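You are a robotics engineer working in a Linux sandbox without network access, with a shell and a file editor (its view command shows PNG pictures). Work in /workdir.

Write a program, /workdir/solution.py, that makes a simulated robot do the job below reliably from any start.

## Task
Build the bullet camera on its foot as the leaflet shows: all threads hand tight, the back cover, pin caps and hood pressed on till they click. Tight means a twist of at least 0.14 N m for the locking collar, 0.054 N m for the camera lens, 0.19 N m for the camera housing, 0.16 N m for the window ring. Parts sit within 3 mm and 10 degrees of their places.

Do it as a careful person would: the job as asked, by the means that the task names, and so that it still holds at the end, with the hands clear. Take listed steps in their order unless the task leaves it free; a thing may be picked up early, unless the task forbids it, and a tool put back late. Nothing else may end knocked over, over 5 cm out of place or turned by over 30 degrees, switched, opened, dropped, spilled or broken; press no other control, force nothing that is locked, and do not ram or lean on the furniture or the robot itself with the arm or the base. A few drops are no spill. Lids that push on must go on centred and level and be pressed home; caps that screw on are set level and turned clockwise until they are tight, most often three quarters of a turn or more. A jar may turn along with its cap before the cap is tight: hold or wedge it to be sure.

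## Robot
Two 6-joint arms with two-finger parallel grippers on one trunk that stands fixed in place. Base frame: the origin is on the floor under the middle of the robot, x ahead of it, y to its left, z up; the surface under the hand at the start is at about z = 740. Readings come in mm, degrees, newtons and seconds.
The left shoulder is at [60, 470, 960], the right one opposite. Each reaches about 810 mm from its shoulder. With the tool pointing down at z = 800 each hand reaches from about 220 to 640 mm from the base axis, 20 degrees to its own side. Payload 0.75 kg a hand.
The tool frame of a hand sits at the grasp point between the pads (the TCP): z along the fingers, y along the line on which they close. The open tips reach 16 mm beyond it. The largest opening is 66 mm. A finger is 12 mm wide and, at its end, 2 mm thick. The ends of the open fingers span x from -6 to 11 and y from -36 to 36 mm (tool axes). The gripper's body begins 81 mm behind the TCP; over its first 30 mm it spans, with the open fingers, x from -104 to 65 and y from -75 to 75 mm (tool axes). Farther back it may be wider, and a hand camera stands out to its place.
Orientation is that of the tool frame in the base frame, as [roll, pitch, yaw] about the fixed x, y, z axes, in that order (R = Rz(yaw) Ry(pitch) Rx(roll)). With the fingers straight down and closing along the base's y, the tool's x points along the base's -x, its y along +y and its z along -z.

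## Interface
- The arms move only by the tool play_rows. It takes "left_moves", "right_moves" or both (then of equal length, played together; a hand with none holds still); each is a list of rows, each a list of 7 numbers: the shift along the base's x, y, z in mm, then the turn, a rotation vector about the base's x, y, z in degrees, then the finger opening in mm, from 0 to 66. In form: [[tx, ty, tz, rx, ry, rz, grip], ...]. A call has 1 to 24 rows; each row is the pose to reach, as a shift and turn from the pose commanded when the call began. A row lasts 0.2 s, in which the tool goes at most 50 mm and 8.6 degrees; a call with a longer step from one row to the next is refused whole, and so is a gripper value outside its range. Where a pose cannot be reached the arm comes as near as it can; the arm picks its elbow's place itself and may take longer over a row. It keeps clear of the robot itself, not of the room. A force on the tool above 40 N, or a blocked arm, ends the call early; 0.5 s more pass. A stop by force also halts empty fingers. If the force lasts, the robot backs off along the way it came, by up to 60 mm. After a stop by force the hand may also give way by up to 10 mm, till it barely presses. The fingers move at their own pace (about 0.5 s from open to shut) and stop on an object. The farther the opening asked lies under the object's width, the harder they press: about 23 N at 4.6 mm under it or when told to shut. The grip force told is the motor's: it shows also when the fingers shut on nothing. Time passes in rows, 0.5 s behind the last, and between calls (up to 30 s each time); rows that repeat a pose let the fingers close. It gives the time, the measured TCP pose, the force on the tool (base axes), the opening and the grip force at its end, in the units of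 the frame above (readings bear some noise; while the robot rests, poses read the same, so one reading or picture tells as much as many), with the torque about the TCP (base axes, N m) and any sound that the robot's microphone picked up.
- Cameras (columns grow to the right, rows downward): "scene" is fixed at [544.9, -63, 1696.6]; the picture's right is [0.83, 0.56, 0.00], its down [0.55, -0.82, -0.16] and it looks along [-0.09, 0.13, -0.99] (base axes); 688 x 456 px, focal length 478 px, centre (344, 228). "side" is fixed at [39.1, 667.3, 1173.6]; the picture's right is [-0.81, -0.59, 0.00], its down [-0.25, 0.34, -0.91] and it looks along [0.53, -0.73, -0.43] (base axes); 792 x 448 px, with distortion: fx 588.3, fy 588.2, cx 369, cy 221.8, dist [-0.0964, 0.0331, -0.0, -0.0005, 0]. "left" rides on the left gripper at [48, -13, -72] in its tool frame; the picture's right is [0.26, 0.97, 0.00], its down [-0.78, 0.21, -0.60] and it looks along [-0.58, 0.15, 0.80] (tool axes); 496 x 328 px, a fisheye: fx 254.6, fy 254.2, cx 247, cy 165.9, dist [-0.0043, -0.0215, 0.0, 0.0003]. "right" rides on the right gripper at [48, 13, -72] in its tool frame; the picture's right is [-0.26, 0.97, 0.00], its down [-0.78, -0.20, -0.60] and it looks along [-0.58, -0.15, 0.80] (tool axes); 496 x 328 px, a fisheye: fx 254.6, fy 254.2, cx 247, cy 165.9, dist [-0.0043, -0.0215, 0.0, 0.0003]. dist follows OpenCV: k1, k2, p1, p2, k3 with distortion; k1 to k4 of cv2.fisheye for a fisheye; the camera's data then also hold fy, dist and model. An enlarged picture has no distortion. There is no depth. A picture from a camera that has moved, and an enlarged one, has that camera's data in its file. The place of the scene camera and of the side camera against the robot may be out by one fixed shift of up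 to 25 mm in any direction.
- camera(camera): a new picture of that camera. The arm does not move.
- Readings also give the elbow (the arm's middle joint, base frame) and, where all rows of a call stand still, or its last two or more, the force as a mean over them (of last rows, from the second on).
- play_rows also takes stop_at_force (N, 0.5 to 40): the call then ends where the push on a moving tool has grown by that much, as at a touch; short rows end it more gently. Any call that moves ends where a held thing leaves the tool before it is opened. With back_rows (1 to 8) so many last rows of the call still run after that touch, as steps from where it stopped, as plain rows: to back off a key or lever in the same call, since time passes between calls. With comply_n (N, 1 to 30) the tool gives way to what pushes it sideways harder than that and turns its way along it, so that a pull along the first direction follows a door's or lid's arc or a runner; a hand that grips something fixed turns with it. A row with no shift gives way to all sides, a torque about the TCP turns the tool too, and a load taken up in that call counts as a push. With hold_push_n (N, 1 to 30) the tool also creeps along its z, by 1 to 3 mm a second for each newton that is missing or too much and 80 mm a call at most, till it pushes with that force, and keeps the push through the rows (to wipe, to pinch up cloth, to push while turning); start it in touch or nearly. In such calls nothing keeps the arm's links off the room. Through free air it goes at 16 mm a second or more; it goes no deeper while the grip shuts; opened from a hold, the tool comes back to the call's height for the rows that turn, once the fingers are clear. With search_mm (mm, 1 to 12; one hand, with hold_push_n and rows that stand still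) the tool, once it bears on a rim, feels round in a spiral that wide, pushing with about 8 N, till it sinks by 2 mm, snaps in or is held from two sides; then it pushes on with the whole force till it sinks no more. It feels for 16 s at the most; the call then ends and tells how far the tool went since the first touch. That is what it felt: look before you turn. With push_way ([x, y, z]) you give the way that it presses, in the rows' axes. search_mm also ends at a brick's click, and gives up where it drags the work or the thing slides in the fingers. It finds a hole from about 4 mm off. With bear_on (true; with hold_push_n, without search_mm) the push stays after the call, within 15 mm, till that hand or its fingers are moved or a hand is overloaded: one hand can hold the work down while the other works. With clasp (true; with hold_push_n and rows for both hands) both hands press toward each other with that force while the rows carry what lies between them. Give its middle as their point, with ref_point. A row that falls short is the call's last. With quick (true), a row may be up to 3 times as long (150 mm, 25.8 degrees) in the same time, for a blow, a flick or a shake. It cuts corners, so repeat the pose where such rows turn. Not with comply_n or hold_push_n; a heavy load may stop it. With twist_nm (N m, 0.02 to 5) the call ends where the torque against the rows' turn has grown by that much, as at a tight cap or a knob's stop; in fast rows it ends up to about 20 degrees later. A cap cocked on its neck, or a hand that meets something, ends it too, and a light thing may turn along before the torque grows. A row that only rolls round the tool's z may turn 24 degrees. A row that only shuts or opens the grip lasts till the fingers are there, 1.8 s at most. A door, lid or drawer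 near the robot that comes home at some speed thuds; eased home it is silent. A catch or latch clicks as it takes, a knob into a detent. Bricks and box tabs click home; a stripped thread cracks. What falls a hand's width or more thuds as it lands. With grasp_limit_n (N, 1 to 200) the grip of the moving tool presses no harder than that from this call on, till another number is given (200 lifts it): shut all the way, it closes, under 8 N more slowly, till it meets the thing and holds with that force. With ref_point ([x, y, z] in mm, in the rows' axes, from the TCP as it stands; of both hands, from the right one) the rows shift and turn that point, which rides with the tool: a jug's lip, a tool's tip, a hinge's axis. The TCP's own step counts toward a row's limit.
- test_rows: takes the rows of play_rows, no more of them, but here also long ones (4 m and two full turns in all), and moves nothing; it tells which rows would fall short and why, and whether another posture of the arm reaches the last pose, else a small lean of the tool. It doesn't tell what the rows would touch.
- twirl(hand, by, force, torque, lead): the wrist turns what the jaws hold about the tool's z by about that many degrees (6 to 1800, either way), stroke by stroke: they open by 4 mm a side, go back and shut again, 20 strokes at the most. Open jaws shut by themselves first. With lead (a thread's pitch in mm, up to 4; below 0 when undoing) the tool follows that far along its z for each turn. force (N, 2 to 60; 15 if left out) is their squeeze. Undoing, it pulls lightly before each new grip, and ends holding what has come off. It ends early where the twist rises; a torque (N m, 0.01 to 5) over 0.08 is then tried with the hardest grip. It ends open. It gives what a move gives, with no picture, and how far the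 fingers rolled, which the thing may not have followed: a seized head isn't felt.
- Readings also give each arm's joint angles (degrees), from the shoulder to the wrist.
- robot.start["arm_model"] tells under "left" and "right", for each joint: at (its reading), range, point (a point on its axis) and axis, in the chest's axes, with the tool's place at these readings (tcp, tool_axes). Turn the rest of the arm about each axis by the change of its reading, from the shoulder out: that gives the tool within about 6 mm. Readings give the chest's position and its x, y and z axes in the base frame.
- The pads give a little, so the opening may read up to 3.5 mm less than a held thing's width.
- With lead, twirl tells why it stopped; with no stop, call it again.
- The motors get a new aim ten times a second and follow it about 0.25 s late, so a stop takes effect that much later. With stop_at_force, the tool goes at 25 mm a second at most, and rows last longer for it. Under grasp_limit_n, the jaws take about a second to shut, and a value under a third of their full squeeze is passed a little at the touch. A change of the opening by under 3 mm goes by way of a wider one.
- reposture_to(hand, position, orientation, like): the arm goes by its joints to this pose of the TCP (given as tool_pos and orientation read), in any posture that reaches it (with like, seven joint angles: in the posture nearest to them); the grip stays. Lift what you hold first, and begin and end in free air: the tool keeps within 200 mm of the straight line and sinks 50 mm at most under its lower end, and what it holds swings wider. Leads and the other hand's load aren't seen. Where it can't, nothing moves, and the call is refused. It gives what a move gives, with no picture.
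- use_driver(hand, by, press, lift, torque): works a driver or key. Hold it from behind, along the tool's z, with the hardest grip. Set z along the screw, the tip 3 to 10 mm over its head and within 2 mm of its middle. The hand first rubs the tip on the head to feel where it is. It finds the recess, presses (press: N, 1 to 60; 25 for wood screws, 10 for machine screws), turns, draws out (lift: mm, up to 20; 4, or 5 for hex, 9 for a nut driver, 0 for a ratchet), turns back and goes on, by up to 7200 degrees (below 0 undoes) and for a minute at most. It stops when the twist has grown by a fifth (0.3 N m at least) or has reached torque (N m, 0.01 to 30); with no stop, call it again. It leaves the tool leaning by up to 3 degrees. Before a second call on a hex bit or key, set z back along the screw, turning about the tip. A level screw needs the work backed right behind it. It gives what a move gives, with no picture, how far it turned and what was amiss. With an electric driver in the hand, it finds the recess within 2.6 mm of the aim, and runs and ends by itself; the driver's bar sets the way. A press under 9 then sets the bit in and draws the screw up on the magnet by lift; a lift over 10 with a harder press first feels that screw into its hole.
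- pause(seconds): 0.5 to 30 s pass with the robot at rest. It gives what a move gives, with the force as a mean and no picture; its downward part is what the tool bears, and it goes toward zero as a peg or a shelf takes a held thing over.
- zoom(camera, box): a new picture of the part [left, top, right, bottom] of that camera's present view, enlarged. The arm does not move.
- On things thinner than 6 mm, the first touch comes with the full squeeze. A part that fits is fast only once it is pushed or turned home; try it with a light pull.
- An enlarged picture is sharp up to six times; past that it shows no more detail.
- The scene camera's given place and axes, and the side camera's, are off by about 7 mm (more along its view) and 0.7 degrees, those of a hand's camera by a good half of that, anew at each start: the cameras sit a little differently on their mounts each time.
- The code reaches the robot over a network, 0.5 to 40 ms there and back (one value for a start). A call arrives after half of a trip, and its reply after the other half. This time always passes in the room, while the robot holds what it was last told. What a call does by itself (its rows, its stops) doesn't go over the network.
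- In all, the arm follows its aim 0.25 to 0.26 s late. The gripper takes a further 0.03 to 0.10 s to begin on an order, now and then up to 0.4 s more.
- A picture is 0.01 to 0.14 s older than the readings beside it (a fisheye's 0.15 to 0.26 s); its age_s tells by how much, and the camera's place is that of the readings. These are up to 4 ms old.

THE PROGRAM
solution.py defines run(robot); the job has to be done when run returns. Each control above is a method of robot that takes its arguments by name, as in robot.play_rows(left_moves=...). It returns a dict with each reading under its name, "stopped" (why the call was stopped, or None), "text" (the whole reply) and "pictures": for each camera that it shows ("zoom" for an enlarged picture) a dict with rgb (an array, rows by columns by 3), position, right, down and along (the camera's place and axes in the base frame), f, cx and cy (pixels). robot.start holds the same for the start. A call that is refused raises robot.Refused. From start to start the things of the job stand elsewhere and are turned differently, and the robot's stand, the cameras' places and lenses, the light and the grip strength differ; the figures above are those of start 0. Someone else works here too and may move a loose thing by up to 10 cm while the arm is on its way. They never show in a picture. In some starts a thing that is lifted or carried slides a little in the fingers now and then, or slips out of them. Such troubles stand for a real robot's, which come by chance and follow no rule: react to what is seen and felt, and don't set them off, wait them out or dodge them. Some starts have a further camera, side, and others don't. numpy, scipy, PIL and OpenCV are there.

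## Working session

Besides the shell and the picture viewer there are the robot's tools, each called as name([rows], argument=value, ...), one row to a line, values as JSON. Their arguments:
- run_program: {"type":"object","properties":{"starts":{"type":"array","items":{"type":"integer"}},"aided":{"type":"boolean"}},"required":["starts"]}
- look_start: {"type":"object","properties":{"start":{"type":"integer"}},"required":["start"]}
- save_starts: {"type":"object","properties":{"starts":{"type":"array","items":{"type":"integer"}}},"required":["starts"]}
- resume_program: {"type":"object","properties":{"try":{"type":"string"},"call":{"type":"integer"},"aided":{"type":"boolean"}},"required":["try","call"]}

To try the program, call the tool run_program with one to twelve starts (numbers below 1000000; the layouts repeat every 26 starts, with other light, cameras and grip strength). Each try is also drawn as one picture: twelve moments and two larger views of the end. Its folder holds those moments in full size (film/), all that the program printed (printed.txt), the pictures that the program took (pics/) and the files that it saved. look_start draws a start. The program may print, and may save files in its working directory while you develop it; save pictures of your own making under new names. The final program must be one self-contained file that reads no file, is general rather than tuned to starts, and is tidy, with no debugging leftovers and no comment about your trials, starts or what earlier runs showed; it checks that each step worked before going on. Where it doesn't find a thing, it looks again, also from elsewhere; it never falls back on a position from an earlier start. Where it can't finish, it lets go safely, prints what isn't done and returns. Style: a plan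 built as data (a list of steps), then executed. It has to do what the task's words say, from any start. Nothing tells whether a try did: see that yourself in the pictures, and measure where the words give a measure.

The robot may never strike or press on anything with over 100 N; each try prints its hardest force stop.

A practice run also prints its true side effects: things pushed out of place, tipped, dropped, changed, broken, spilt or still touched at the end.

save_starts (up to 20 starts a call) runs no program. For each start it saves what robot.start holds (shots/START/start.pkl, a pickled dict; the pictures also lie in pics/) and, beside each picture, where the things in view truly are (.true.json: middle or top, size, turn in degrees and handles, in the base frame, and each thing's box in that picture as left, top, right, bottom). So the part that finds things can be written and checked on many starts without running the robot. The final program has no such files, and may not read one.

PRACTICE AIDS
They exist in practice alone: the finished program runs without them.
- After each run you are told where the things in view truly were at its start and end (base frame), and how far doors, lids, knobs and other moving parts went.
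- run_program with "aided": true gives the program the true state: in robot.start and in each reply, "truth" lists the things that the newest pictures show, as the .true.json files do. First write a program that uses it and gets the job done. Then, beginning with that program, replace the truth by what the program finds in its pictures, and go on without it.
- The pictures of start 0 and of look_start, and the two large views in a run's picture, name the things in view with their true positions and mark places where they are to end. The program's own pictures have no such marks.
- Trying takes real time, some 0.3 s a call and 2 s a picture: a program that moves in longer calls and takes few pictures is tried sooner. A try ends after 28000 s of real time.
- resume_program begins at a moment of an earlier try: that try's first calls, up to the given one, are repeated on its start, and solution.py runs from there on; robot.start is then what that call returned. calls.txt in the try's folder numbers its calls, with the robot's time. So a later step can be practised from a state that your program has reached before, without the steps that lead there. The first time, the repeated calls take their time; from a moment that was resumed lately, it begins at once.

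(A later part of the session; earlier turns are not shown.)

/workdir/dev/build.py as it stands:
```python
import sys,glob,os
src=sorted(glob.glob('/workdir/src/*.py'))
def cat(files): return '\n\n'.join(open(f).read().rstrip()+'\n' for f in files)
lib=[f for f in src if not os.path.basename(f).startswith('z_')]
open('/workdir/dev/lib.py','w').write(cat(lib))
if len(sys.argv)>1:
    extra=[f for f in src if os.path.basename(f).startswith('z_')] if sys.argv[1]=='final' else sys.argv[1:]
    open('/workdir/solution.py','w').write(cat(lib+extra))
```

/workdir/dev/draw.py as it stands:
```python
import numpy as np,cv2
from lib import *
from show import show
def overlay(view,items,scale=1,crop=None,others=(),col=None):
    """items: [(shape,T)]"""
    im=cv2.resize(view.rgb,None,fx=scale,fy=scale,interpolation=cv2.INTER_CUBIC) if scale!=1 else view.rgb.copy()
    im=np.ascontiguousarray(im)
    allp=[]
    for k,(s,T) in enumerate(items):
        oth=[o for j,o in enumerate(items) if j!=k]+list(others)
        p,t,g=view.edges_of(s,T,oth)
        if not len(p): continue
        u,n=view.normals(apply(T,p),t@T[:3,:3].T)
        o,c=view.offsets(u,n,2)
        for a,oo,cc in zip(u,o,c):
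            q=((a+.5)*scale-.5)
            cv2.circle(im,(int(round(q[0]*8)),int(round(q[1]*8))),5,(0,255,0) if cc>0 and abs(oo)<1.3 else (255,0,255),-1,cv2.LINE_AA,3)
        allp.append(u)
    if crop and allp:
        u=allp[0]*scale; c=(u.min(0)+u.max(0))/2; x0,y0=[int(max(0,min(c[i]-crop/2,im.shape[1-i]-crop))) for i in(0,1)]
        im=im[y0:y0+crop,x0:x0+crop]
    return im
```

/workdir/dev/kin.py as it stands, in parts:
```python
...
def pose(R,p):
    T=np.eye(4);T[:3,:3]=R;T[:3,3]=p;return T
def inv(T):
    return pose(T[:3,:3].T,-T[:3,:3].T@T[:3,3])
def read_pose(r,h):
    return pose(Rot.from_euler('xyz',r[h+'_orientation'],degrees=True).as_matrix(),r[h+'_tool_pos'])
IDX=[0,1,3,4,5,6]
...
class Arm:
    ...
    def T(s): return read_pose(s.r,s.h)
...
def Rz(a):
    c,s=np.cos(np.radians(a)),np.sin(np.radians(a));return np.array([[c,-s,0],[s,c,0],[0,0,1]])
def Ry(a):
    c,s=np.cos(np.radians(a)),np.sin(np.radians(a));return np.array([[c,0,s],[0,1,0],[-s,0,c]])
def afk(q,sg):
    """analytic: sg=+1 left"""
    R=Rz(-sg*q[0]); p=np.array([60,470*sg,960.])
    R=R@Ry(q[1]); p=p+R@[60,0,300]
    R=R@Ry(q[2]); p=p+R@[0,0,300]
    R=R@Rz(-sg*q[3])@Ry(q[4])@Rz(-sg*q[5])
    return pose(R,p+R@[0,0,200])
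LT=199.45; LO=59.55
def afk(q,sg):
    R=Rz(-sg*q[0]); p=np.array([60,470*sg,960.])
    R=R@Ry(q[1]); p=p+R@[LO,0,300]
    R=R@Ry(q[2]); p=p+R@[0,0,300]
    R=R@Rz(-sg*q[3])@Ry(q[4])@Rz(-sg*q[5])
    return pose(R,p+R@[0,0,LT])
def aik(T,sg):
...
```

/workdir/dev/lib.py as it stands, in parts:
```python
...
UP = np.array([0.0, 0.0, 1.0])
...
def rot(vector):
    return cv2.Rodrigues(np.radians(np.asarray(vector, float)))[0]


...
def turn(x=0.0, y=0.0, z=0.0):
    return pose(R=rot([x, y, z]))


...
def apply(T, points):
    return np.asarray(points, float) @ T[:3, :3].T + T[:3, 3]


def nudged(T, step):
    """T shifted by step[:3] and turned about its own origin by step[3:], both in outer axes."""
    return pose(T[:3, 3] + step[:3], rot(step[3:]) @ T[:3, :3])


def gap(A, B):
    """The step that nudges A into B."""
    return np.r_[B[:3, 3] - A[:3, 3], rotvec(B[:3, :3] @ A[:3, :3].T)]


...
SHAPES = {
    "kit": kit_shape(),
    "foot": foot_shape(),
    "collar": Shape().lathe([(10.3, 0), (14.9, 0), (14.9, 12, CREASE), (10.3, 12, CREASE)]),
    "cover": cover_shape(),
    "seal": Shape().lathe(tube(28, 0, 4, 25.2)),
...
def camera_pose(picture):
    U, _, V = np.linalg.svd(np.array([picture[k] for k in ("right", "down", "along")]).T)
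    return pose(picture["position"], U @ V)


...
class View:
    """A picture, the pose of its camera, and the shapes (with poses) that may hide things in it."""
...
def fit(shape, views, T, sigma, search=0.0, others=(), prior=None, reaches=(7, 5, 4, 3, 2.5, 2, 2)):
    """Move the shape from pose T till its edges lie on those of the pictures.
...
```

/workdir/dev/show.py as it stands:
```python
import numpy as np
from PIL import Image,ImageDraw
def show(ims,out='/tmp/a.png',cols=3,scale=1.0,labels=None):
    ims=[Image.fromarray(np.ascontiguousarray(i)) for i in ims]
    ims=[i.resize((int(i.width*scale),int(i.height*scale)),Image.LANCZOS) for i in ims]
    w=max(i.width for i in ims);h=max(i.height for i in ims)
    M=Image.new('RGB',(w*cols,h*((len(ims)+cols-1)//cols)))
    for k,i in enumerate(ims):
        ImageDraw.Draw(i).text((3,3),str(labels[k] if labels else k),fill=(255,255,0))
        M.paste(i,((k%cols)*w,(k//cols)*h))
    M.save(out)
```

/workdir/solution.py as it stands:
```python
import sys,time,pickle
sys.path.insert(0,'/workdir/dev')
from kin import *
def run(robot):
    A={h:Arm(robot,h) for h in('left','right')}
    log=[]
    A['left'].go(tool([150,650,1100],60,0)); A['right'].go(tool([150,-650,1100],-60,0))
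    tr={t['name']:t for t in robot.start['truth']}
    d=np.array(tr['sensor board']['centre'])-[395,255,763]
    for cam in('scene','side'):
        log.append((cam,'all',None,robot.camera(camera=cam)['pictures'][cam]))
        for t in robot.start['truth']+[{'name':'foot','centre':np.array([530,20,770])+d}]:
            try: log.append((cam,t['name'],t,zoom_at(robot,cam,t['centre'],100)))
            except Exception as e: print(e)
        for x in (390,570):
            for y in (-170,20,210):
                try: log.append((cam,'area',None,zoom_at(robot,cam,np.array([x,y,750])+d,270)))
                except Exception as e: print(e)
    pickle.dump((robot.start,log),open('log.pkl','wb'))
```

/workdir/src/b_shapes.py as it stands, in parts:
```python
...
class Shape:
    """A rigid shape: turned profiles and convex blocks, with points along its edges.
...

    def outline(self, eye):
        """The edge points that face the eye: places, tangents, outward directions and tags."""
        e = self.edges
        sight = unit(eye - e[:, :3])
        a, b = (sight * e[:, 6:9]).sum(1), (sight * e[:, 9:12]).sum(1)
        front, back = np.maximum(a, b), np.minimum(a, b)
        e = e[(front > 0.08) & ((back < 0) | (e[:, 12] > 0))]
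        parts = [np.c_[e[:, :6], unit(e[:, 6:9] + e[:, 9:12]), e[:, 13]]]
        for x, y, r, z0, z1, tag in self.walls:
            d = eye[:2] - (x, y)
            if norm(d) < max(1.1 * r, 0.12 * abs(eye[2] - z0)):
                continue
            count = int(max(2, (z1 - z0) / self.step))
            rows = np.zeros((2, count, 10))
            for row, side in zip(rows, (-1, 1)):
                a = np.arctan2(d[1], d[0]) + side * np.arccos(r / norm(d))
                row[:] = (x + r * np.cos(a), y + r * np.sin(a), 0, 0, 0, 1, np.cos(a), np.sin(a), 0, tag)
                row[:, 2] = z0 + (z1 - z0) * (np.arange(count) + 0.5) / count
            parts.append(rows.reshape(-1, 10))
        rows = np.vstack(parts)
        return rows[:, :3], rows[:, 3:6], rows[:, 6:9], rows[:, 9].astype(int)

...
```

View /tmp/a.png

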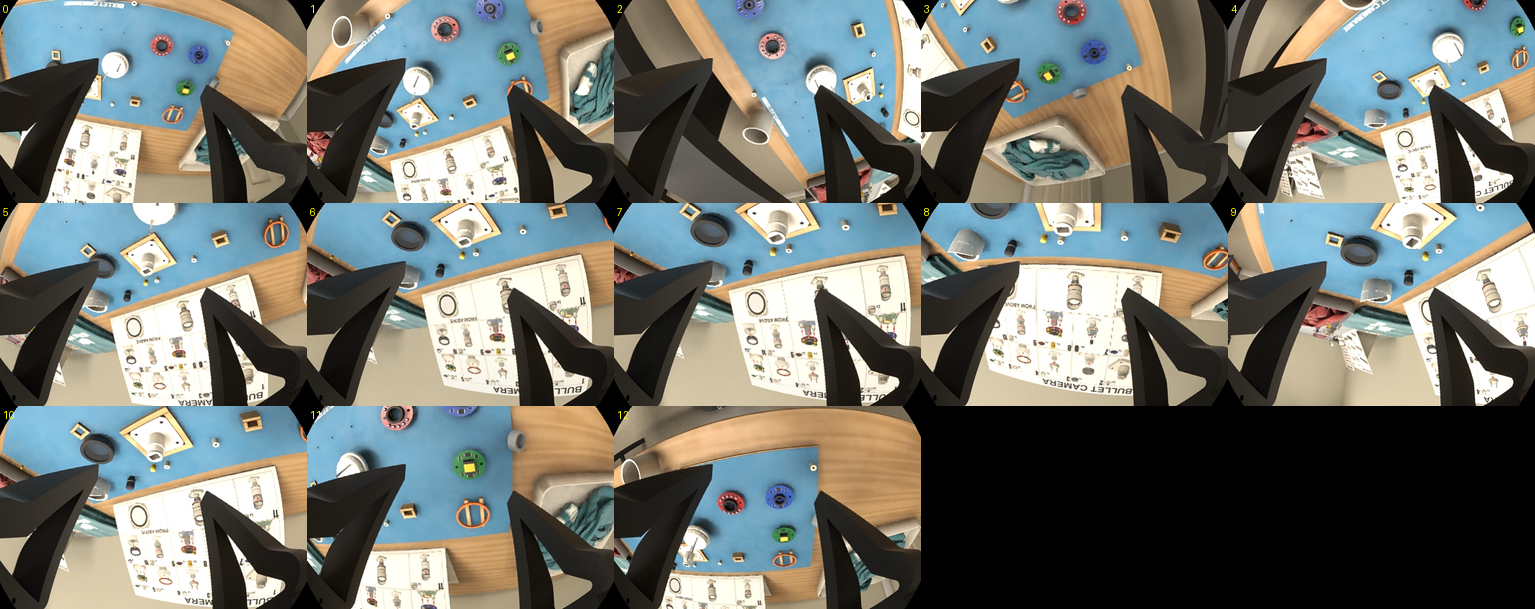

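```bash
cd /workdir && python - <<'E'
p='src/b_shapes.py'; s=open(p).read()
s=s.replace('''    def outline(self, eye):''','''    def include(self, other, T):
        """Take in another shape, which stands upright at T."""
        first = len(self.tags)
        self.tags += other.tags
        e = other.edges
        turned = [e[:, i:i + 3] @ T[:3, :3].T for i in (3, 6, 9)]
        self.edges = np.vstack([self.edges, np.hstack([apply(T, e[:, :3]), *turned, e[:, 12:] + (0, first)])])
        for x, y, r0, z0, r1, z1 in other.bands:
            x, y, z = apply(T, (x, y, 0))
            self.bands = np.vstack([self.bands, (x, y, r0, z0 + z, r1, z1 + z)])
        for x, y, r, z0, z1, tag in other.walls:
            x, y, z = apply(T, (x, y, 0))
            self.walls.append((x, y, r, z0 + z, z1 + z, tag + first))
        self.blocks += [planes @ inv(T) for planes in other.blocks]
        return self

    def outline(self, eye):''')
open(p,'w').write(s)
E
python dev/build.py; cat > dev/loc1.py <<'E'
import sys,pickle,time
sys.path.insert(0,'/workdir/dev')
from draw import *
from kin import read_pose,IDX
W=Shape().include(SHAPES['kit'],pose()).include(SHAPES['foot'],pose())
for n,at in(('seal',(45,231,8)),('power',(-45,235,8)),('sensor',(-135,235,8)),('infrared',(-135,155,8))): W.include(SHAPES[n],pose(at))
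class MV(View):
    mask=None
    def within(s,px,margin=3):
        ok=View.within(s,px,margin)
        if s.mask is not None:
            q=np.clip(px.round().astype(int),0,[495,327]); ok&=~s.mask[q[...,1],q[...,0]]
        return ok
def localise(v,K,C0,search=30):
    best=None
    for roll in (0,-2,2):
        C=C0@turn(z=roll); v.T=C
        # shape frame moved to the camera so that nudges turn about the camera
        f=fit(W,[v],K,[15,15,15,3,3,3],search=search,reaches=(10,8,6,5,4,3))
        f=fit(W,[v],f.T,[15,15,15,3,3,3],reaches=(4,3,2.5,2,2))
        if best is None or f.share>best[0].share: best=f,K@inv(f.T)@C
        if f.share>.75: break
    return best
if __name__=='__main__':
    out=[];ims=[]
    for s in range(6):
        st,log=pickle.load(open(f'/workdir/runs/005_start{s}/log.pkl','rb'))
        tr={t['name']:t for t in st['truth']}; d=np.array(tr['sensor board']['centre'])-[395,255,763]
        K=pose(np.array([530,20,750.])+d)
        for h in('left','right'):
            L=[l for l in log if l[0]==h]
            mx=np.percentile([l[3]['rgb'].max(2) for l in L],80,axis=0); mask=cv2.dilate((mx<75).astype(np.uint8),np.ones((5,5)))>0
            prev=np.eye(4);sh=[]
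            for _,Tc,r,p in L:
                C0=camera_pose(p); v=MV(p,C0); v.mask=mask
                f,C=localise(v,K,C0@prev)
                if f.share<.6:
                    f2,C2=localise(v,K,C0,45)
                    if f2.share>f.share:f,C=f2,C2
                if f.share>.6: prev=inv(C0)@C
                out.append(dict(s=s,h=h,q=np.array(r[h+'_joint angles'])[IDX],Tc=Tc,T=read_pose(r,h),C0=C0,C=C,share=f.share,n=f.count,W=f.weight,K=K,F=r[h+'_force'],M=r[h+'_moment'])); sh.append(round(f.share,2))
                if s==0 and h=='left': v.T=C; ims.append(overlay(v,[(W,K)]))
            print(s,h,sh)
    pickle.dump(out,open('/tmp/loc1.pkl','wb')); show([ims[i] for i in (0,1,6,11)],cols=2,scale=1.3)
E
time python dev/loc1.py
```

```text
0 left [np.float64(0.8), np.float64(0.88), np.float64(0.9), np.float64(0.83), np.float64(0.84), np.float64(0.84), np.float64(0.94), np.float64(0.9), np.float64(0.83), np.float64(0.91), np.float64(0.92), np.float64(0.88), np.float64(0.8)]
0 right [np.float64(0.76), np.float64(0.88), np.float64(0.92), np.float64(1.0), np.float64(0.8), np.float64(0.83), np.float64(0.86), np.float64(0.85), np.float64(0.83), np.float64(0.82), np.float64(0.89), np.float64(0.97), np.float64(0.75)]
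1 left [np.float64(0.76), np.float64(0.79), np.float64(0.86), np.float64(0.77), np.float64(0.86), np.float64(0.81), np.float64(0.85), np.float64(0.87), np.float64(0.88), np.float64(0.77), np.float64(0.85), np.float64(0.85), np.float64(0.78)]
1 right [np.float64(0.76), np.float64(0.76), np.float64(0.7), np.float64(0.84), np.float64(0.75), np.float64(0.75), np.float64(0.71), np.float64(0.67), np.float64(0.82), np.float64(0.65), np.float64(0.7), np.float64(0.63), np.float64(0.75)]
2 left [np.float64(0.78), np.float64(0.83), np.float64(0.84), np.float64(0.81), np.float64(0.8), np.float64(0.75), np.float64(0.82), np.float64(0.88), np.float64(0.8), np.float64(0.76), np.float64(0.84), np.float64(0.84), np.float64(0.78)]
2 right [np.float64(0.78), np.float64(0.81), np.float64(0.78), np.float64(0.9), np.float64(0.78), np.float64(0.8), np.float64(0.84), np.float64(0.85), np.float64(0.84), np.float64(0.82), np.float64(0.86), np.float64(0.88), np.float64(0.79)]
3 left [np.float64(0.81), np.float64(0.86), np.float64(0.87), np.float64(0.86), np.float64(0.84), np.float64(0.84), np.float64(0.89), np.float64(0.88), np.float64(0.82), np.float64(0.89), np.float64(0.88), np.float64(0.85), np.float64(0.84)]
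3 right [np.float64(0.73), np.float64(0.85), np.float64(0.8), np.float64(0.89), np.float64(0.76), np.float64(0.84), np.float64(0.85), np.float64(0.84), np.float64(0.69), np.float64(0.67), np.float64(0.88), np.float64(0.92), np.float64(0.89)]
4 left [np.float64(0.75), np.float64(0.78), np.float64(0.88), np.float64(0.77), np.float64(0.77), np.float64(0.83), np.float64(0.93), np.float64(0.95), np.float64(0.79), np.float64(0.89), np.float64(0.93), np.float64(0.8), np.float64(0.78)]
4 right [np.float64(0.74), np.float64(0.81), np.float64(0.77), np.float64(0.79), np.float64(0.75), np.float64(0.85), np.float64(0.83), np.float64(0.82), np.float64(0.81), np.float64(0.76), np.float64(0.82), np.float64(0.83), np.float64(0.75)]
5 left [np.float64(0.79), np.float64(0.87), np.float64(0.86), np.float64(0.84), np.float64(0.82), np.float64(0.82), np.float64(0.86), np.float64(0.89), np.float64(0.82), np.float64(0.82), np.float64(0.88), np.float64(0.85), np.float64(0.82)]
5 right [np.float64(0.78), np.float64(0.82), np.float64(0.77), np.float64(0.89), np.float64(0.78), np.float64(0.8), np.float64(0.78), np.float64(0.8), np.float64(0.79), np.float64(0.79), np.float64(0.82), np.float64(0.89), np.float64(0.91)]
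real	0m27.282s
user	0m26.810s
sys	0m0.560s
```

View /tmp/a.png

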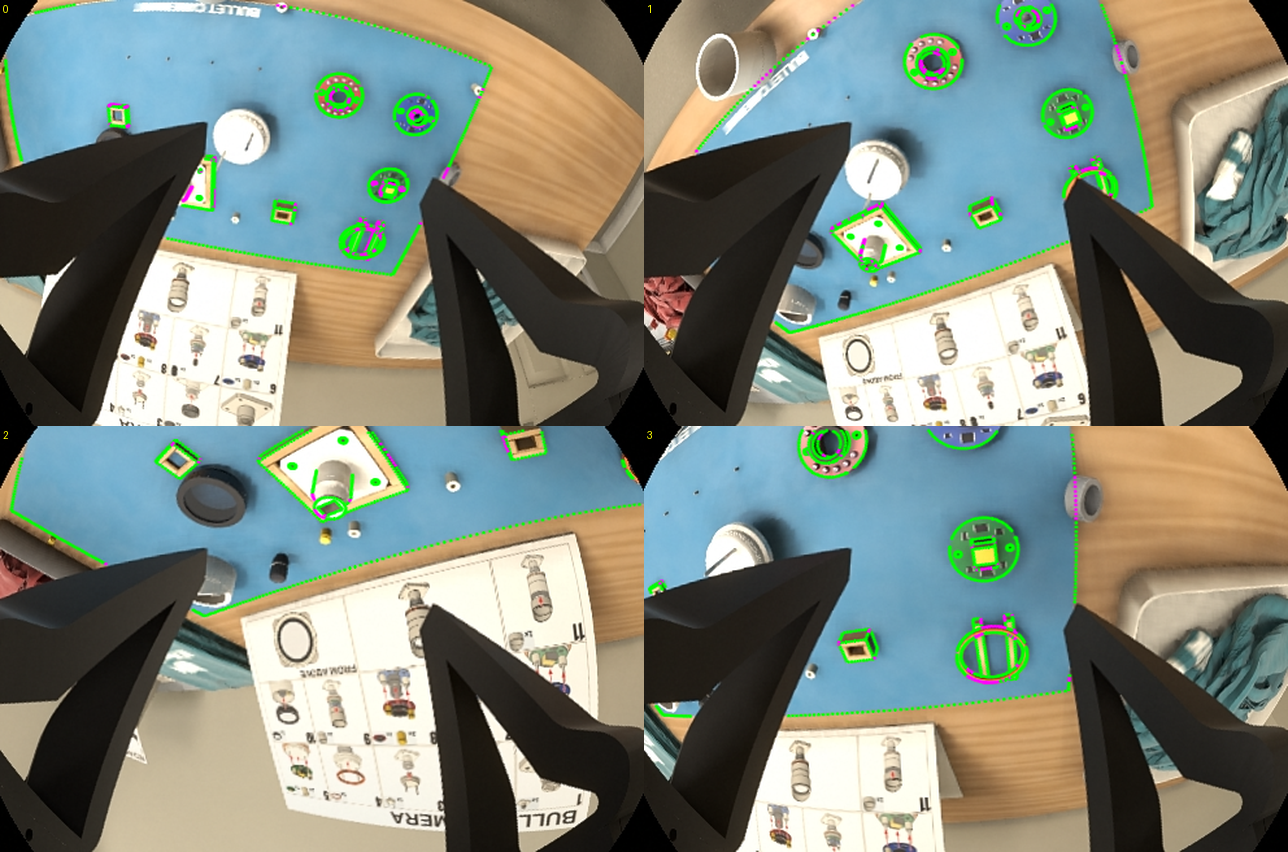

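```bash
cd /workdir && cat > dev/kin2.py <<'E'
import sys,pickle
sys.path.insert(0,'/workdir/dev')
from lib import *
from kin import afk,aik
from scipy.optimize import least_squares
np.set_printoptions(linewidth=200,suppress=True,precision=2)
D=pickle.load(open('/tmp/loc1.pkl','rb'))
for s,h in((0,'left'),(0,'right'),(1,'left')):
    print(s,h)
    for d in D:
        if (d['s'],d['h'])==(s,h):
            print(d['q'].round(0),gap(d['C0'],d['C']), np.sqrt(np.diag(np.linalg.inv(d['W']))).round(2)[[2,3]])
for s in range(6):
  for h,sg in(('left',1),('right',-1)):
    L=[d for d in D if (d['s'],d['h'])==(s,h)]
    def res(x,raw=False):
        R=[]
        for d in L:
            M=inv(d['T'])@d['C0']
            C=afk(d['q']+x[:6],sg)@M@pose(x[6:9],rot(x[9:12]))
            K=C@inv(d['C'])@d['K']
            e=gap(d['K'],K)
            if raw: R.append(gap(C,d['C']))
            else:
                S=np.linalg.inv(d['W'])+np.diag([.3,.3,.3,.1,.1,.1])**2
                R.append(np.linalg.solve(np.linalg.cholesky(S),e))
        return np.array(R) if raw else np.r_[np.ravel(R),x/np.r_[[3]*6,[4]*3,[.6]*3]]
    x=least_squares(res,np.zeros(12),loss='soft_l1').x
    print(s,h,x,'rms',res(x,True).std(0))
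E
python dev/kin2.py
```

```text
0 left
[48. 14. 82.  0. 84. 48.] [-1.34 -0.55 -8.75  0.37 -2.95 -2.48] [0.51 0.14]
[38. 17. 88.  1. 75. -2.] [ 0.33 -2.4  -9.78  0.43 -2.87 -2.62] [0.44 0.15]
[ 38.  18.  87.   1.  78. -92.] [-0.22 -8.4  -5.75  0.51 -1.6  -2.68] [0.34 0.15]
[39. 18. 88. -1. 75. 88.] [-5.02 -0.91 -8.37  1.38 -2.68 -2.8 ] [0.76 0.19]
[57. 20. 85. -1. 61.  8.] [ 0.46 -4.25 -9.77 -0.42 -3.27 -2.84] [0.35 0.1 ]
[43. 26. 82.  2. 54. -3.] [ 0.86 -3.85 -8.58  0.28 -3.44 -2.84] [0.29 0.11]
[43. 30. 82.  3. 38. -5.] [ 1.49 -5.17 -6.71  0.42 -3.57 -2.94] [0.29 0.1 ]
[43. 36. 80.  4. 31. -6.] [ 1.45 -6.29 -6.38  0.55 -3.6  -2.84] [0.24 0.08]
[ 50.  38.  76. -29.  41.  52.] [ 0.52 -5.42 -6.81  1.   -3.31 -3.34] [0.5  0.11]
[ 37.  39.  73.  32.  45. -57.] [ 0.55 -7.23 -6.02  0.76 -3.25 -2.07] [0.3  0.09]
[43. 32. 82.  4. 37. -5.] [ 1.35 -5.17 -7.49  0.39 -3.54 -3.03] [0.25 0.1 ]
[29. 24. 90.  1. 68.  8.] [-0.14 -0.36 -9.29  0.86 -2.75 -2.95] [0.51 0.13]
[ 42.   2. 120.   1.  58.  22.] [-0.11 -0.69 -9.62  0.38 -2.76 -3.16] [0.55 0.14]
0 right
[48. 14. 83.  0. 83. 47.] [-2.5   0.82 -3.41 -1.52 -1.44 -1.22] [0.43 0.18]
[38. 17. 88.  1. 76. -2.] [-0.44 -0.04 -3.68 -1.53 -1.69 -1.05] [0.33 0.18]
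[ 38.  18.  86.   1.  78. -92.] [ 1.59  2.95 -1.37 -0.85 -1.52 -0.97] [0.35 0.11]
[39. 17. 88. -1. 75. 89.] [-5.65  1.11 -4.21 -1.6  -1.12 -0.86] [1.33 0.55]
[57. 19. 86. -1. 61.  8.] [ 0.18  1.15 -5.   -0.73 -1.59 -1.05] [0.36 0.1 ]
[42. 25. 83.  3. 53. -4.] [-0.03  0.52 -4.42 -0.87 -1.37 -0.97] [0.28 0.1 ]
[42. 30. 82.  4. 38. -5.] [ 0.92  0.78 -5.98 -0.44 -1.29 -0.71] [0.48 0.14]
[43. 35. 80.  5. 31. -6.] [ 0.86  1.35 -5.82 -0.36 -1.17 -0.66] [0.4  0.13]
[ 50.  38.  76. -29.  40.  52.] [-0.8   0.41 -5.38 -0.23 -1.55 -0.45] [0.28 0.05]
[ 37.  39.  73.  32.  45. -57.] [ 1.15  2.12 -5.01 -0.85 -0.7  -0.81] [0.41 0.1 ]
[43. 31. 83.  4. 37. -5.] [ 0.72  0.75 -5.73 -0.45 -1.29 -0.65] [0.46 0.14]
[29. 23. 90.  1. 68.  8.] [-0.79 -2.7  -4.39 -1.54 -1.43 -0.62] [0.37 0.12]
[ 42.   1. 120.   1.  58.  21.] [ 0.93 -2.6  -3.47 -1.46 -1.29 -0.53] [0.4  0.11]
1 left
[48. 14. 83. -1. 83. 48.] [-0.49 -0.91  6.69  1.84 -0.08  0.97] [0.53 0.16]
[38. 17. 88.  0. 75. -2.] [-2.49  0.26  5.5   1.82 -0.19  0.75] [0.51 0.15]
[ 38.  18.  88.   1.  76. -92.] [2.03 2.29 7.89 1.71 0.41 0.8 ] [0.48 0.17]
[39. 18. 88. -1. 76. 88.] [ 2.81 -4.04  4.74  2.16  0.53  0.95] [0.83 0.21]
[58. 20. 86. -2. 60.  9.] [-3.47  3.21  4.3   1.16 -0.42  0.73] [0.4  0.11]
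[43. 25. 83.  1. 53. -2.] [-5.03  2.94  3.22  1.04 -0.06  0.45] [0.34 0.11]
[43. 30. 82.  2. 38. -3.] [-5.34  1.83  2.09  0.87  0.19  0.29] [0.38 0.1 ]
[43. 35. 81.  3. 30. -4.] [-5.86  0.07  2.4   1.01  0.46  0.46] [0.53 0.12]
[ 50.  38.  75. -30.  41.  53.] [-4.58 -0.57  2.45  0.61 -0.62  0.87] [0.27 0.06]
[ 37.  39.  74.  32.  44. -57.] [-6.48  1.79  4.97  1.43  0.98  0.05] [0.55 0.11]
[43. 32. 83.  3. 37. -4.] [-4.97  1.44  1.88  0.93  0.24  0.34] [0.36 0.09]
[30. 23. 90.  0. 67.  9.] [-2.02 -2.1   5.35  2.02  0.15  0.57] [0.41 0.14]
[ 43.   2. 120.   0.  59.  23.] [-0.08 -1.81  5.89  2.02  0.12  0.54] [0.47 0.15]
0 left [ 0.94 -0.31  0.75 -1.94 -1.73 -1.35  0.32 -3.05  6.59 -0.83 -0.13 -0.02] rms [0.47 0.93 1.09 0.16 0.16 0.15]
0 right [ 0.5   0.27 -0.24 -1.49 -0.18  1.61 -3.61 -2.87  1.9  -0.45 -0.47 -0.21] rms [1.07 0.86 0.96 0.1  0.14 0.11]
1 left [ 0.46  0.19 -0.43 -1.5   1.27  1.63 -0.23  0.91 -3.92 -0.13  0.06 -0.04] rms [1.32 1.14 1.22 0.24 0.27 0.15]
1 right [-1.18 -0.38  0.18  2.71  0.68 -1.02 -2.48 -2.56 -7.52 -0.18 -0.07 -0.04] rms [5.15 1.48 5.65 0.23 1.04 0.21]
2 left [ 0.96  0.34 -0.42 -2.57  0.05 -0.43 -2.31 -1.65 -1.64 -0.46  0.09  0.18] rms [0.54 1.12 1.19 0.24 0.2  0.12]
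2 right [-0.45 -0.34  0.3   1.42 -0.12 -0.97 -3.32 -2.15 -1.53 -0.04  0.18  0.13] rms [1.2  1.47 1.01 0.21 0.19 0.09]
3 left [-0.59 -0.05 -0.26  1.24  0.83 -2.2   3.23 -3.55  1.28 -0.82  0.36  0.28] rms [1.07 0.73 0.85 0.16 0.22 0.09]
3 right [ 0.55 -0.55  0.7  -1.06 -1.01  1.93  1.59 -0.54 -0.43 -0.55 -0.08  0.01] rms [0.65 0.88 1.36 0.13 0.22 0.09]
4 left [-0.44 -0.08  0.26  0.67  0.34  0.04 -1.85 -1.75 10.68 -0.23 -0.08 -0.01] rms [0.68 0.85 1.13 0.15 0.19 0.14]
4 right [ 0.2   1.03 -1.82 -2.15  3.59 -1.31 -0.67  0.73  8.1   0.12 -0.29 -0.22] rms [6.65 9.59 1.97 0.22 0.84 0.3 ]
5 left [-1.03 -0.29  0.05  2.75  0.53 -2.25 -2.8  -4.06  0.84 -0.46 -0.44 -0.11] rms [1.11 0.59 0.99 0.12 0.22 0.08]
5 right [-1.78 -0.32  0.45  3.98 -0.34 -1.48  3.46  1.8  -4.26  0.    0.07 -0.05] rms [2.09 2.51 3.77 0.21 0.18 0.12]
```

```bash
cd /workdir && cat > dev/kin3.py <<'E'
import sys,pickle
sys.path.insert(0,'/workdir/dev')
from lib import *
from kin import Rz,Ry,LO,LT
from scipy.optimize import least_squares
np.set_printoptions(linewidth=200,suppress=True,precision=2)
D=pickle.load(open('/tmp/loc1.pkl','rb'))
def chain(q,sg,dl=np.zeros(4)):
    R=Rz(-sg*q[0]); p=np.array([60,470*sg,960.]); ax=[-sg*UP];pt=[p]
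    ax.append(R[:,1]);pt.append(p); R=R@Ry(q[1]); p=p+R@[LO+dl[0],0,300+dl[1]]
    ax.append(R[:,1]);pt.append(p); R=R@Ry(q[2]); p=p+R@[0,0,300+dl[2]]
    ax.append(-sg*R[:,2]);pt.append(p); R=R@Rz(-sg*q[3]); ax.append(R[:,1]);pt.append(p); R=R@Ry(q[4]); ax.append(-sg*R[:,2]);pt.append(p);R=R@Rz(-sg*q[5])
    return pose(p+R@[0,0,LT+dl[3]],R),np.array(ax),np.array(pt)
def grav(q,sg):
    T,ax,pt=chain(q,sg)
    ms=[(1,.8,pt[1]*.3+pt[2]*.7),(2,.7,pt[2]*.4+pt[3]*.6),(5,.8,apply(T,[0,0,-125]))]
    tau=np.zeros(6)
    for last,m,c in ms:
        for j in range(last+1): tau[j]+=ax[j]@np.cross(c-pt[j],[0,0,-9.81*m])/1000
    return tau
if __name__=='__main__':
  for mode in sys.argv[1:]:
   print(mode)
   for s in range(6):
    for h,sg in(('left',1),('right',-1)):
     L=[d for d in D if (d['s'],d['h'])==(s,h)]
     for d in L: d['tau']=grav(d['q'],sg); d['dir']=np.sign(np.array(__import__('kin').aik(d['Tc'],sg))-d['q'])
     def res(x,raw=False):
        R=[]
        for d in L:
            M=inv(d['T'])@d['C0']; dq=x[:6].copy(); dl=np.zeros(4);B=np.zeros(6)
            if 'g' in mode: dq[1:5]+=x[12:16]*d['tau'][1:5]
            if 'b' in mode: dq+=x[16:22]*d['dir']
            if 'l' in mode: dl=x[22:26]
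            if 's' in mode: dq+=x[26:32]*(d['q']-[45,25,85,0,55,0])/50
            C=chain(d['q']+dq,sg,dl)[0]@M@pose(x[6:9],rot(x[9:12]))
            if 'B' in mode: C=nudged(pose([60,470*sg,960]),x[32:38])@pose([-60,-470*sg,-960])@C
            K=C@inv(d['C'])@d['K']
            e=gap(d['K'],K)
            if raw: R.append(gap(C,d['C']))
            else:
                S=np.linalg.inv(d['W'])+np.diag([.2,.2,.2,.05,.05,.05])**2
                R.append(np.linalg.solve(np.linalg.cholesky(S),e))
        return np.array(R) if raw else np.r_[np.ravel(R),x/np.r_[[3]*6,[4]*3,[.6]*3,[1]*4,[.5]*6,[3]*4,[1]*6,[3]*3,[.5]*3]]
     r=least_squares(res,np.zeros(38),loss='cauchy',f_scale=2); x=r.x
     print(s,h[0],round(r.cost),x[:6],*[x[i] for k,i in(('g',slice(12,16)),('b',slice(16,22)),('l',slice(22,26)),('s',slice(26,32)),('B',slice(32,38))) if k in mode],'mad',np.median(abs(res(x,True)),0))
E
time python dev/kin3.py 0 g b l s B | cut -c1-170
```

```text
0
0 l 67 [ 0.93 -0.33  0.8  -1.95 -1.78 -1.37] mad [0.78 1.   0.94 0.08 0.11 0.23]
0 r 73 [ 0.48  0.34 -0.29 -1.48 -0.19  1.6 ] mad [1.21 0.51 0.85 0.07 0.13 0.1 ]
1 l 61 [ 0.46  0.2  -0.46 -1.5   1.29  1.63] mad [0.56 0.68 0.74 0.25 0.09 0.11]
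1 r 63 [-1.17 -0.34  0.12  2.71  0.71 -1.02] mad [1.71 1.12 1.09 0.18 0.21 0.17]
2 l 46 [ 0.96  0.34 -0.43 -2.56  0.06 -0.42] mad [0.24 0.58 0.91 0.12 0.19 0.1 ]
2 r 41 [-0.45 -0.31  0.28  1.42 -0.12 -0.98] mad [0.55 0.59 1.12 0.12 0.22 0.04]
3 l 46 [-0.59 -0.04 -0.26  1.24  0.82 -2.19] mad [0.73 0.77 0.73 0.11 0.2  0.12]
3 r 54 [ 0.54 -0.56  0.74 -1.07 -1.05  1.92] mad [0.35 0.4  1.27 0.09 0.17 0.09]
4 l 69 [-0.43 -0.06  0.27  0.65  0.31  0.05] mad [0.34 0.52 0.71 0.11 0.13 0.09]
4 r 139 [ 0.23  0.98 -1.59 -2.17  3.48 -1.25] mad [1.84 0.84 1.29 0.19 0.26 0.17]
5 l 47 [-1.03 -0.27  0.04  2.75  0.54 -2.25] mad [0.78 0.27 0.92 0.09 0.17 0.05]
5 r 94 [-1.76 -0.27  0.37  3.97 -0.3  -1.47] mad [0.78 0.73 1.05 0.16 0.17 0.08]
g
0 l 64 [ 0.93 -0.39  0.76 -1.93 -1.65 -1.4 ] [ 0.02 -0.02  0.39 -0.26] mad [0.99 0.91 0.68 0.09 0.14 0.2 ]
0 r 71 [ 0.48  0.31 -0.16 -1.49 -0.1   1.63] [ 0.03 -0.07 -0.2  -0.54] mad [1.26 0.51 0.65 0.07 0.25 0.11]
1 l 53 [ 0.45  1.19 -1.12 -1.47  1.49  1.6 ] [-0.07  0.07 -0.26 -0.69] mad [0.84 0.79 0.57 0.16 0.12 0.12]
1 r 58 [-1.19  0.44 -0.71  2.73  1.03 -1.05] [-0.05  0.1   0.32 -0.63] mad [1.65 0.83 0.61 0.07 0.21 0.15]
2 l 38 [ 0.94  0.57 -0.91 -2.53  0.28 -0.44] [-0.01  0.07  0.47 -0.57] mad [0.41 0.65 0.43 0.1  0.13 0.09]
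2 r 40 [-0.45 -0.55  0.49  1.42 -0.16 -0.99] [ 0.02 -0.03  0.11  0.07] mad [0.56 0.64 1.15 0.14 0.18 0.04]
3 l 33 [-0.6   0.94 -0.85  1.24  1.14 -2.23] [-0.08  0.04  0.66 -0.21] mad [0.47 0.51 0.77 0.1  0.16 0.06]
3 r 47 [ 0.55 -0.44  0.69 -1.06 -0.78  1.92] [ 0.02 -0.09 -0.23 -0.83] mad [0.63 0.47 0.66 0.07 0.19 0.08]
4 l 59 [-0.43  0.75 -1.25  0.66  0.46  0.05] [-0.1   0.38  0.43  0.11] mad [0.43 0.7  0.87 0.07 0.15 0.11]
4 r 136 [ 0.24  1.52 -1.68 -2.2   3.63 -1.25] [-0.04 -0.06 -0.13 -0.12] mad [1.69 0.7  1.05 0.17 0.2  0.16]
5 l 42 [-1.01  0.32 -0.8   2.71  0.58 -2.24] [-0.06  0.21  0.12 -0.07] mad [0.91 0.38 0.86 0.09 0.17 0.07]
5 r 90 [-1.77 -0.36 -0.22  3.97 -0.43 -1.49] [-0.01  0.23  0.04  0.24] mad [0.8  0.49 1.35 0.18 0.16 0.09]
b
0 l 58 [ 1.11 -0.35  0.81 -2.09 -1.73 -1.06] [-0.16  0.01 -0.01 -0.09  0.02 -0.32] mad [0.5  0.58 0.92 0.1  0.12 0.09]
0 r 68 [ 0.31  0.32 -0.2  -1.17 -0.26  1.53] [ 0.14  0.    0.01  0.33 -0.02  0.05] mad [1.37 0.6  0.84 0.08 0.18 0.1 ]
1 l 60 [ 0.45  0.25 -0.53 -1.47  1.35  1.61] [ 0.01 -0.    0.01  0.02  0.   -0.01] mad [0.58 0.64 0.55 0.24 0.09 0.11]
1 r 57 [-1.32 -0.33  0.06  2.95  0.73 -1.13] [ 0.12 -0.01 -0.02  0.26 -0.03  0.12] mad [1.61 1.07 1.11 0.18 0.21 0.11]
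2 l 38 [ 0.97  0.39 -0.46 -2.54  0.07 -0.42] [ 0.02  0.03  0.05 -0.   -0.01 -0.03] mad [0.13 0.6  0.69 0.11 0.15 0.11]
2 r 38 [-0.43 -0.29  0.26  1.44 -0.11 -0.97] [-0.01  0.02  0.02  0.01 -0.01 -0.01] mad [0.6  0.57 1.01 0.12 0.17 0.05]
3 l 43 [-0.65 -0.04 -0.31  1.29  0.89 -2.28] [ 0.04 -0.   -0.02  0.05 -0.    0.1 ] mad [0.79 0.79 0.79 0.17 0.21 0.12]
3 r 46 [ 0.5  -0.32  0.56 -0.93 -0.99  1.97] [ 0.05  0.02  0.06  0.14  0.01 -0.03] mad [0.37 0.32 1.09 0.1  0.16 0.08]
4 l 57 [-0.31 -0.15  0.35  0.52  0.28  0.18] [-0.11  0.01 -0.06 -0.04 -0.05 -0.07] mad [0.67 0.6  0.83 0.1  0.18 0.13]
4 r 98 [ 1.75  0.89 -1.59 -1.12  3.46 -1.28] [-1.56  0.04 -0.05  1.09 -0.03 -0.03] mad [1.26 0.99 1.32 0.19 0.24 0.11]
5 l 44 [-1.06 -0.34  0.08  2.75  0.51 -2.3 ] [ 0.02  0.02 -0.03  0.01  0.    0.06] mad [0.71 0.41 0.92 0.08 0.15 0.06]
5 r 80 [-1.72 -0.42  0.49  3.37 -0.35 -1.42] [-0.04  0.06 -0.   -0.55  0.01 -0.04] mad [0.94 0.64 1.23 0.1  0.11 0.08]
l
0 l 66 [ 0.93 -0.2   0.66 -1.95 -1.81 -1.37] [-0.12  0.18 -0.84  2.64] mad [0.77 1.05 0.91 0.11 0.12 0.22]
0 r 72 [ 0.48  0.34 -0.17 -1.5  -0.25  1.61] [ 0.31  1.12 -0.39  1.22] mad [1.26 0.51 0.87 0.07 0.23 0.12]
1 l 61 [ 0.45  0.06 -0.29 -1.48  1.31  1.62] [ 0.05 -0.07  0.98 -1.21] mad [0.54 0.73 0.83 0.22 0.1  0.11]
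1 r 63 [-1.17 -0.25  0.07  2.71  0.71 -1.02] [ 0.05  0.54 -0.43 -0.8 ] mad [1.61 1.15 0.96 0.19 0.21 0.17]
2 l 43 [ 0.94  0.44 -0.37 -2.53 -0.03 -0.43] [ 0.43  1.44 -0.81  0.02] mad [0.33 0.63 0.56 0.14 0.19 0.08]
2 r 40 [-0.45 -0.27  0.26  1.42 -0.13 -0.98] [-0.05  0.27 -0.18 -0.01] mad [0.52 0.59 1.12 0.12 0.22 0.04]
3 l 44 [-0.59 -0.28 -0.04  1.24  0.89 -2.19] [-0.15 -0.52  1.87  1.04] mad [0.71 0.76 0.79 0.09 0.21 0.11]
3 r 54 [ 0.54 -0.44  0.67 -1.07 -1.07  1.91] [-0.07  0.74 -0.45  0.09] mad [0.47 0.44 1.22 0.08 0.18 0.1 ]
4 l 69 [-0.43 -0.11  0.33  0.65  0.32  0.05] [-0.08  0.01  0.5   2.16] mad [0.36 0.53 0.7  0.1  0.14 0.09]
4 r 127 [ 0.26  0.64 -1.05 -2.22  3.55 -1.22] [0.72 2.26 2.6  1.38] mad [0.9  0.95 0.92 0.14 0.17 0.15]
5 l 46 [-1.02 -0.29  0.01  2.74  0.56 -2.24] [-0.16 -0.49  0.23  1.05] mad [0.69 0.3  1.03 0.07 0.15 0.04]
5 r 92 [-1.76 -0.11  0.18  3.98 -0.31 -1.48] [-0.08 -0.13 -1.08 -1.6 ] mad [0.76 0.52 1.01 0.17 0.16 0.08]
s
0 l 61 [ 0.93 -0.39  0.71 -1.9  -1.6  -1.41] [ 0.24  0.11 -0.02 -0.18  0.    0.  ] mad [0.84 0.81 0.72 0.12 0.14 0.2 ]
0 r 68 [ 0.52  0.38 -0.37 -1.51 -0.12  1.65] [0.22 0.41 0.23 0.22 0.24 0.05] mad [1.57 0.49 0.47 0.09 0.28 0.12]
1 l 50 [ 0.43  0.83 -0.98 -1.46  1.39  1.57] [-0.   -0.23  0.17  0.2   0.37  0.05] mad [0.7  0.8  0.68 0.19 0.14 0.07]
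1 r 52 [-1.2   0.23 -0.43  2.69  0.8  -1.06] [-0.14  0.02  0.17  0.32  0.4   0.14] mad [1.73 0.8  0.54 0.1  0.2  0.14]
2 l 38 [ 0.94  0.56 -0.72 -2.52  0.24 -0.45] [ 0.05  0.07  0.08 -0.1   0.2   0.01] mad [0.42 0.76 0.48 0.1  0.14 0.09]
2 r 34 [-0.44 -0.45  0.35  1.43 -0.08 -0.99] [ 0.27  0.17  0.06  0.02 -0.01  0.03] mad [0.55 0.71 1.08 0.14 0.18 0.04]
3 l 33 [-0.6   0.35 -0.71  1.23  1.07 -2.21] [-0.09 -0.31  0.1  -0.19  0.1   0.  ] mad [0.57 0.51 0.81 0.09 0.17 0.05]
3 r 41 [ 0.56 -0.4   0.45 -1.05 -0.83  1.87] [ 0.28  0.32  0.17  0.08  0.29 -0.03] mad [0.73 0.33 0.69 0.07 0.16 0.1 ]
4 l 62 [-0.44  0.21 -0.12  0.69  0.6   0.05] [ 0.11 -0.44 -0.09 -0.16 -0.04  0.  ] mad [0.54 0.68 0.74 0.09 0.18 0.1 ]
4 r 126 [ 0.24  1.62 -2.33 -2.23  3.72 -1.22] [-0.1   0.42  0.55  0.46  0.48  0.12] mad [0.92 0.81 1.29 0.16 0.15 0.16]
5 l 43 [-1.02 -0.03 -0.16  2.73  0.61 -2.25] [ 0.03 -0.25 -0.04  0.03  0.08  0.01] mad [0.98 0.29 0.96 0.07 0.19 0.06]
5 r 92 [-1.77 -0.32  0.43  3.99 -0.35 -1.49] [ 0.14 -0.02 -0.08  0.14 -0.03  0.06] mad [0.82 0.67 1.06 0.2  0.18 0.09]
B
0 l 39 [ 0.7  -0.46  0.43 -1.92 -1.64 -1.42] [-3.93 -1.76 -0.23  0.46 -0.01 -0.02] mad [0.3  0.61 0.94 0.09 0.17 0.08]
0 r 50 [ 0.35  0.3  -0.32 -1.39 -0.31  1.56] [-3.29  1.21  2.25 -0.39 -0.16  0.01] mad [0.3  0.32 0.78 0.07 0.04 0.06]
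1 l 54 [ 0.49 -0.58 -0.13 -1.55  1.29  1.63] [ 2.06 -0.27 -0.59  0.19  0.57 -0.01] mad [0.38 0.74 0.86 0.17 0.15 0.1 ]
1 r 51 [-0.97 -0.4   0.4   2.71  0.62 -1.  ] [ 3.95 -1.25  1.14  0.19  0.22 -0.03] mad [1.   0.78 1.26 0.19 0.31 0.09]
2 l 38 [ 0.84 -0.12 -0.21 -2.55 -0.02 -0.44] [-0.36 -2.13  1.35  0.44  0.19 -0.02] mad [0.42 0.69 0.81 0.1  0.19 0.09]
2 r 30 [-0.37 -0.42  0.01  1.6  -0.11 -0.94] [-0.99 -1.65  0.81 -0.39  0.05 -0.01] mad [0.31 0.5  0.96 0.14 0.12 0.05]
3 l 32 [-0.34 -0.28  0.1   1.38  0.72 -2.08] [ 3.07  1.39 -0.16  0.04 -0.04  0.01] mad [0.68 0.54 0.8  0.09 0.2  0.05]
3 r 40 [ 0.38 -0.73  0.34 -1.1  -0.98  1.83] [-2.91  0.64  2.08 -0.37  0.41  0.01] mad [0.52 0.56 0.94 0.08 0.2  0.05]
4 l 37 [-0.05 -0.64  0.91  1.11  0.24  0.24] [ 4.31  1.24 -1.09  0.46 -0.43  0.  ] mad [0.54 0.49 0.63 0.09 0.09 0.1 ]
4 r 106 [ 0.67  0.07 -0.86 -1.95  3.42 -1.  ] [ 7.75 -1.24  1.36 -0.43  0.35  0.02] mad [0.62 0.41 1.21 0.06 0.12 0.09]
5 l 37 [-0.86 -0.47 -0.09  2.85  0.67 -2.23] [ 1.04  1.86 -1.97  0.07  0.07  0.02] mad [0.5  0.5  0.98 0.08 0.16 0.09]
5 r 62 [-1.42  0.24  0.23  4.44 -0.46 -1.28] [ 0.42 -4.07  1.41 -0.21 -0.7  -0.04] mad [0.38 0.32 0.97 0.1  0.1  0.1 ]
real	3m29.821s
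user	3m29.786s
sys	0m0.065s
```

```bash
cd /workdir
cat runs/006_start12/solution.py | tail -22; cat > /tmp/v.py <<'E'
import sys,pickle
sys.path.insert(0,'/workdir/dev')
from draw import *
st,log=pickle.load(open('/workdir/runs/006_start12/log.pkl','rb'))
ims=[]
for i in (17,21,25,29,18,22,26,30):
    im=log[i][2]['rgb']; ims.append((255*(im/255.)**.55).astype(np.uint8))
show(ims,cols=4,scale=.58)
E
python /tmp/v.py
```

```text
import sys,time,pickle
sys.path.insert(0,'/workdir/dev')
from kin import *
def run(robot):
    A={h:Arm(robot,h) for h in('left','right')}
    log=[]
    a=A['right']; A['left'].go(tool([300,450,1050],0,0))
    for t in robot.start['truth']:
        try: log.append((t['name'],t,zoom_at(robot,'scene',t['centre'],90)))
        except Exception as e: print(e)
    log.append(('foot',None,zoom_at(robot,'scene',[530,120,770],90)))
    for yaw,g in [(0,66),(90,66),(90,0),(180,30),(45,30)]:
        T=tool([420,-60,900],yaw,0); a.go(T,g); a.go(T); 
        log.append(('grip',a.r,zoom_at(robot,'scene',[420,-60,1000],300)))
        log.append(('tips',a.r,zoom_at(robot,'scene',[420,-60,920],100)))
        log.append(('tips_side',a.r,zoom_at(robot,'side',[420,-60,920],100)))
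        log.append(('hand',a.r,robot.zoom(camera='right',box=[120,0,400,280])['pictures']['zoom']))
    pickle.dump((robot.start,log),open('log.pkl','wb'))
```

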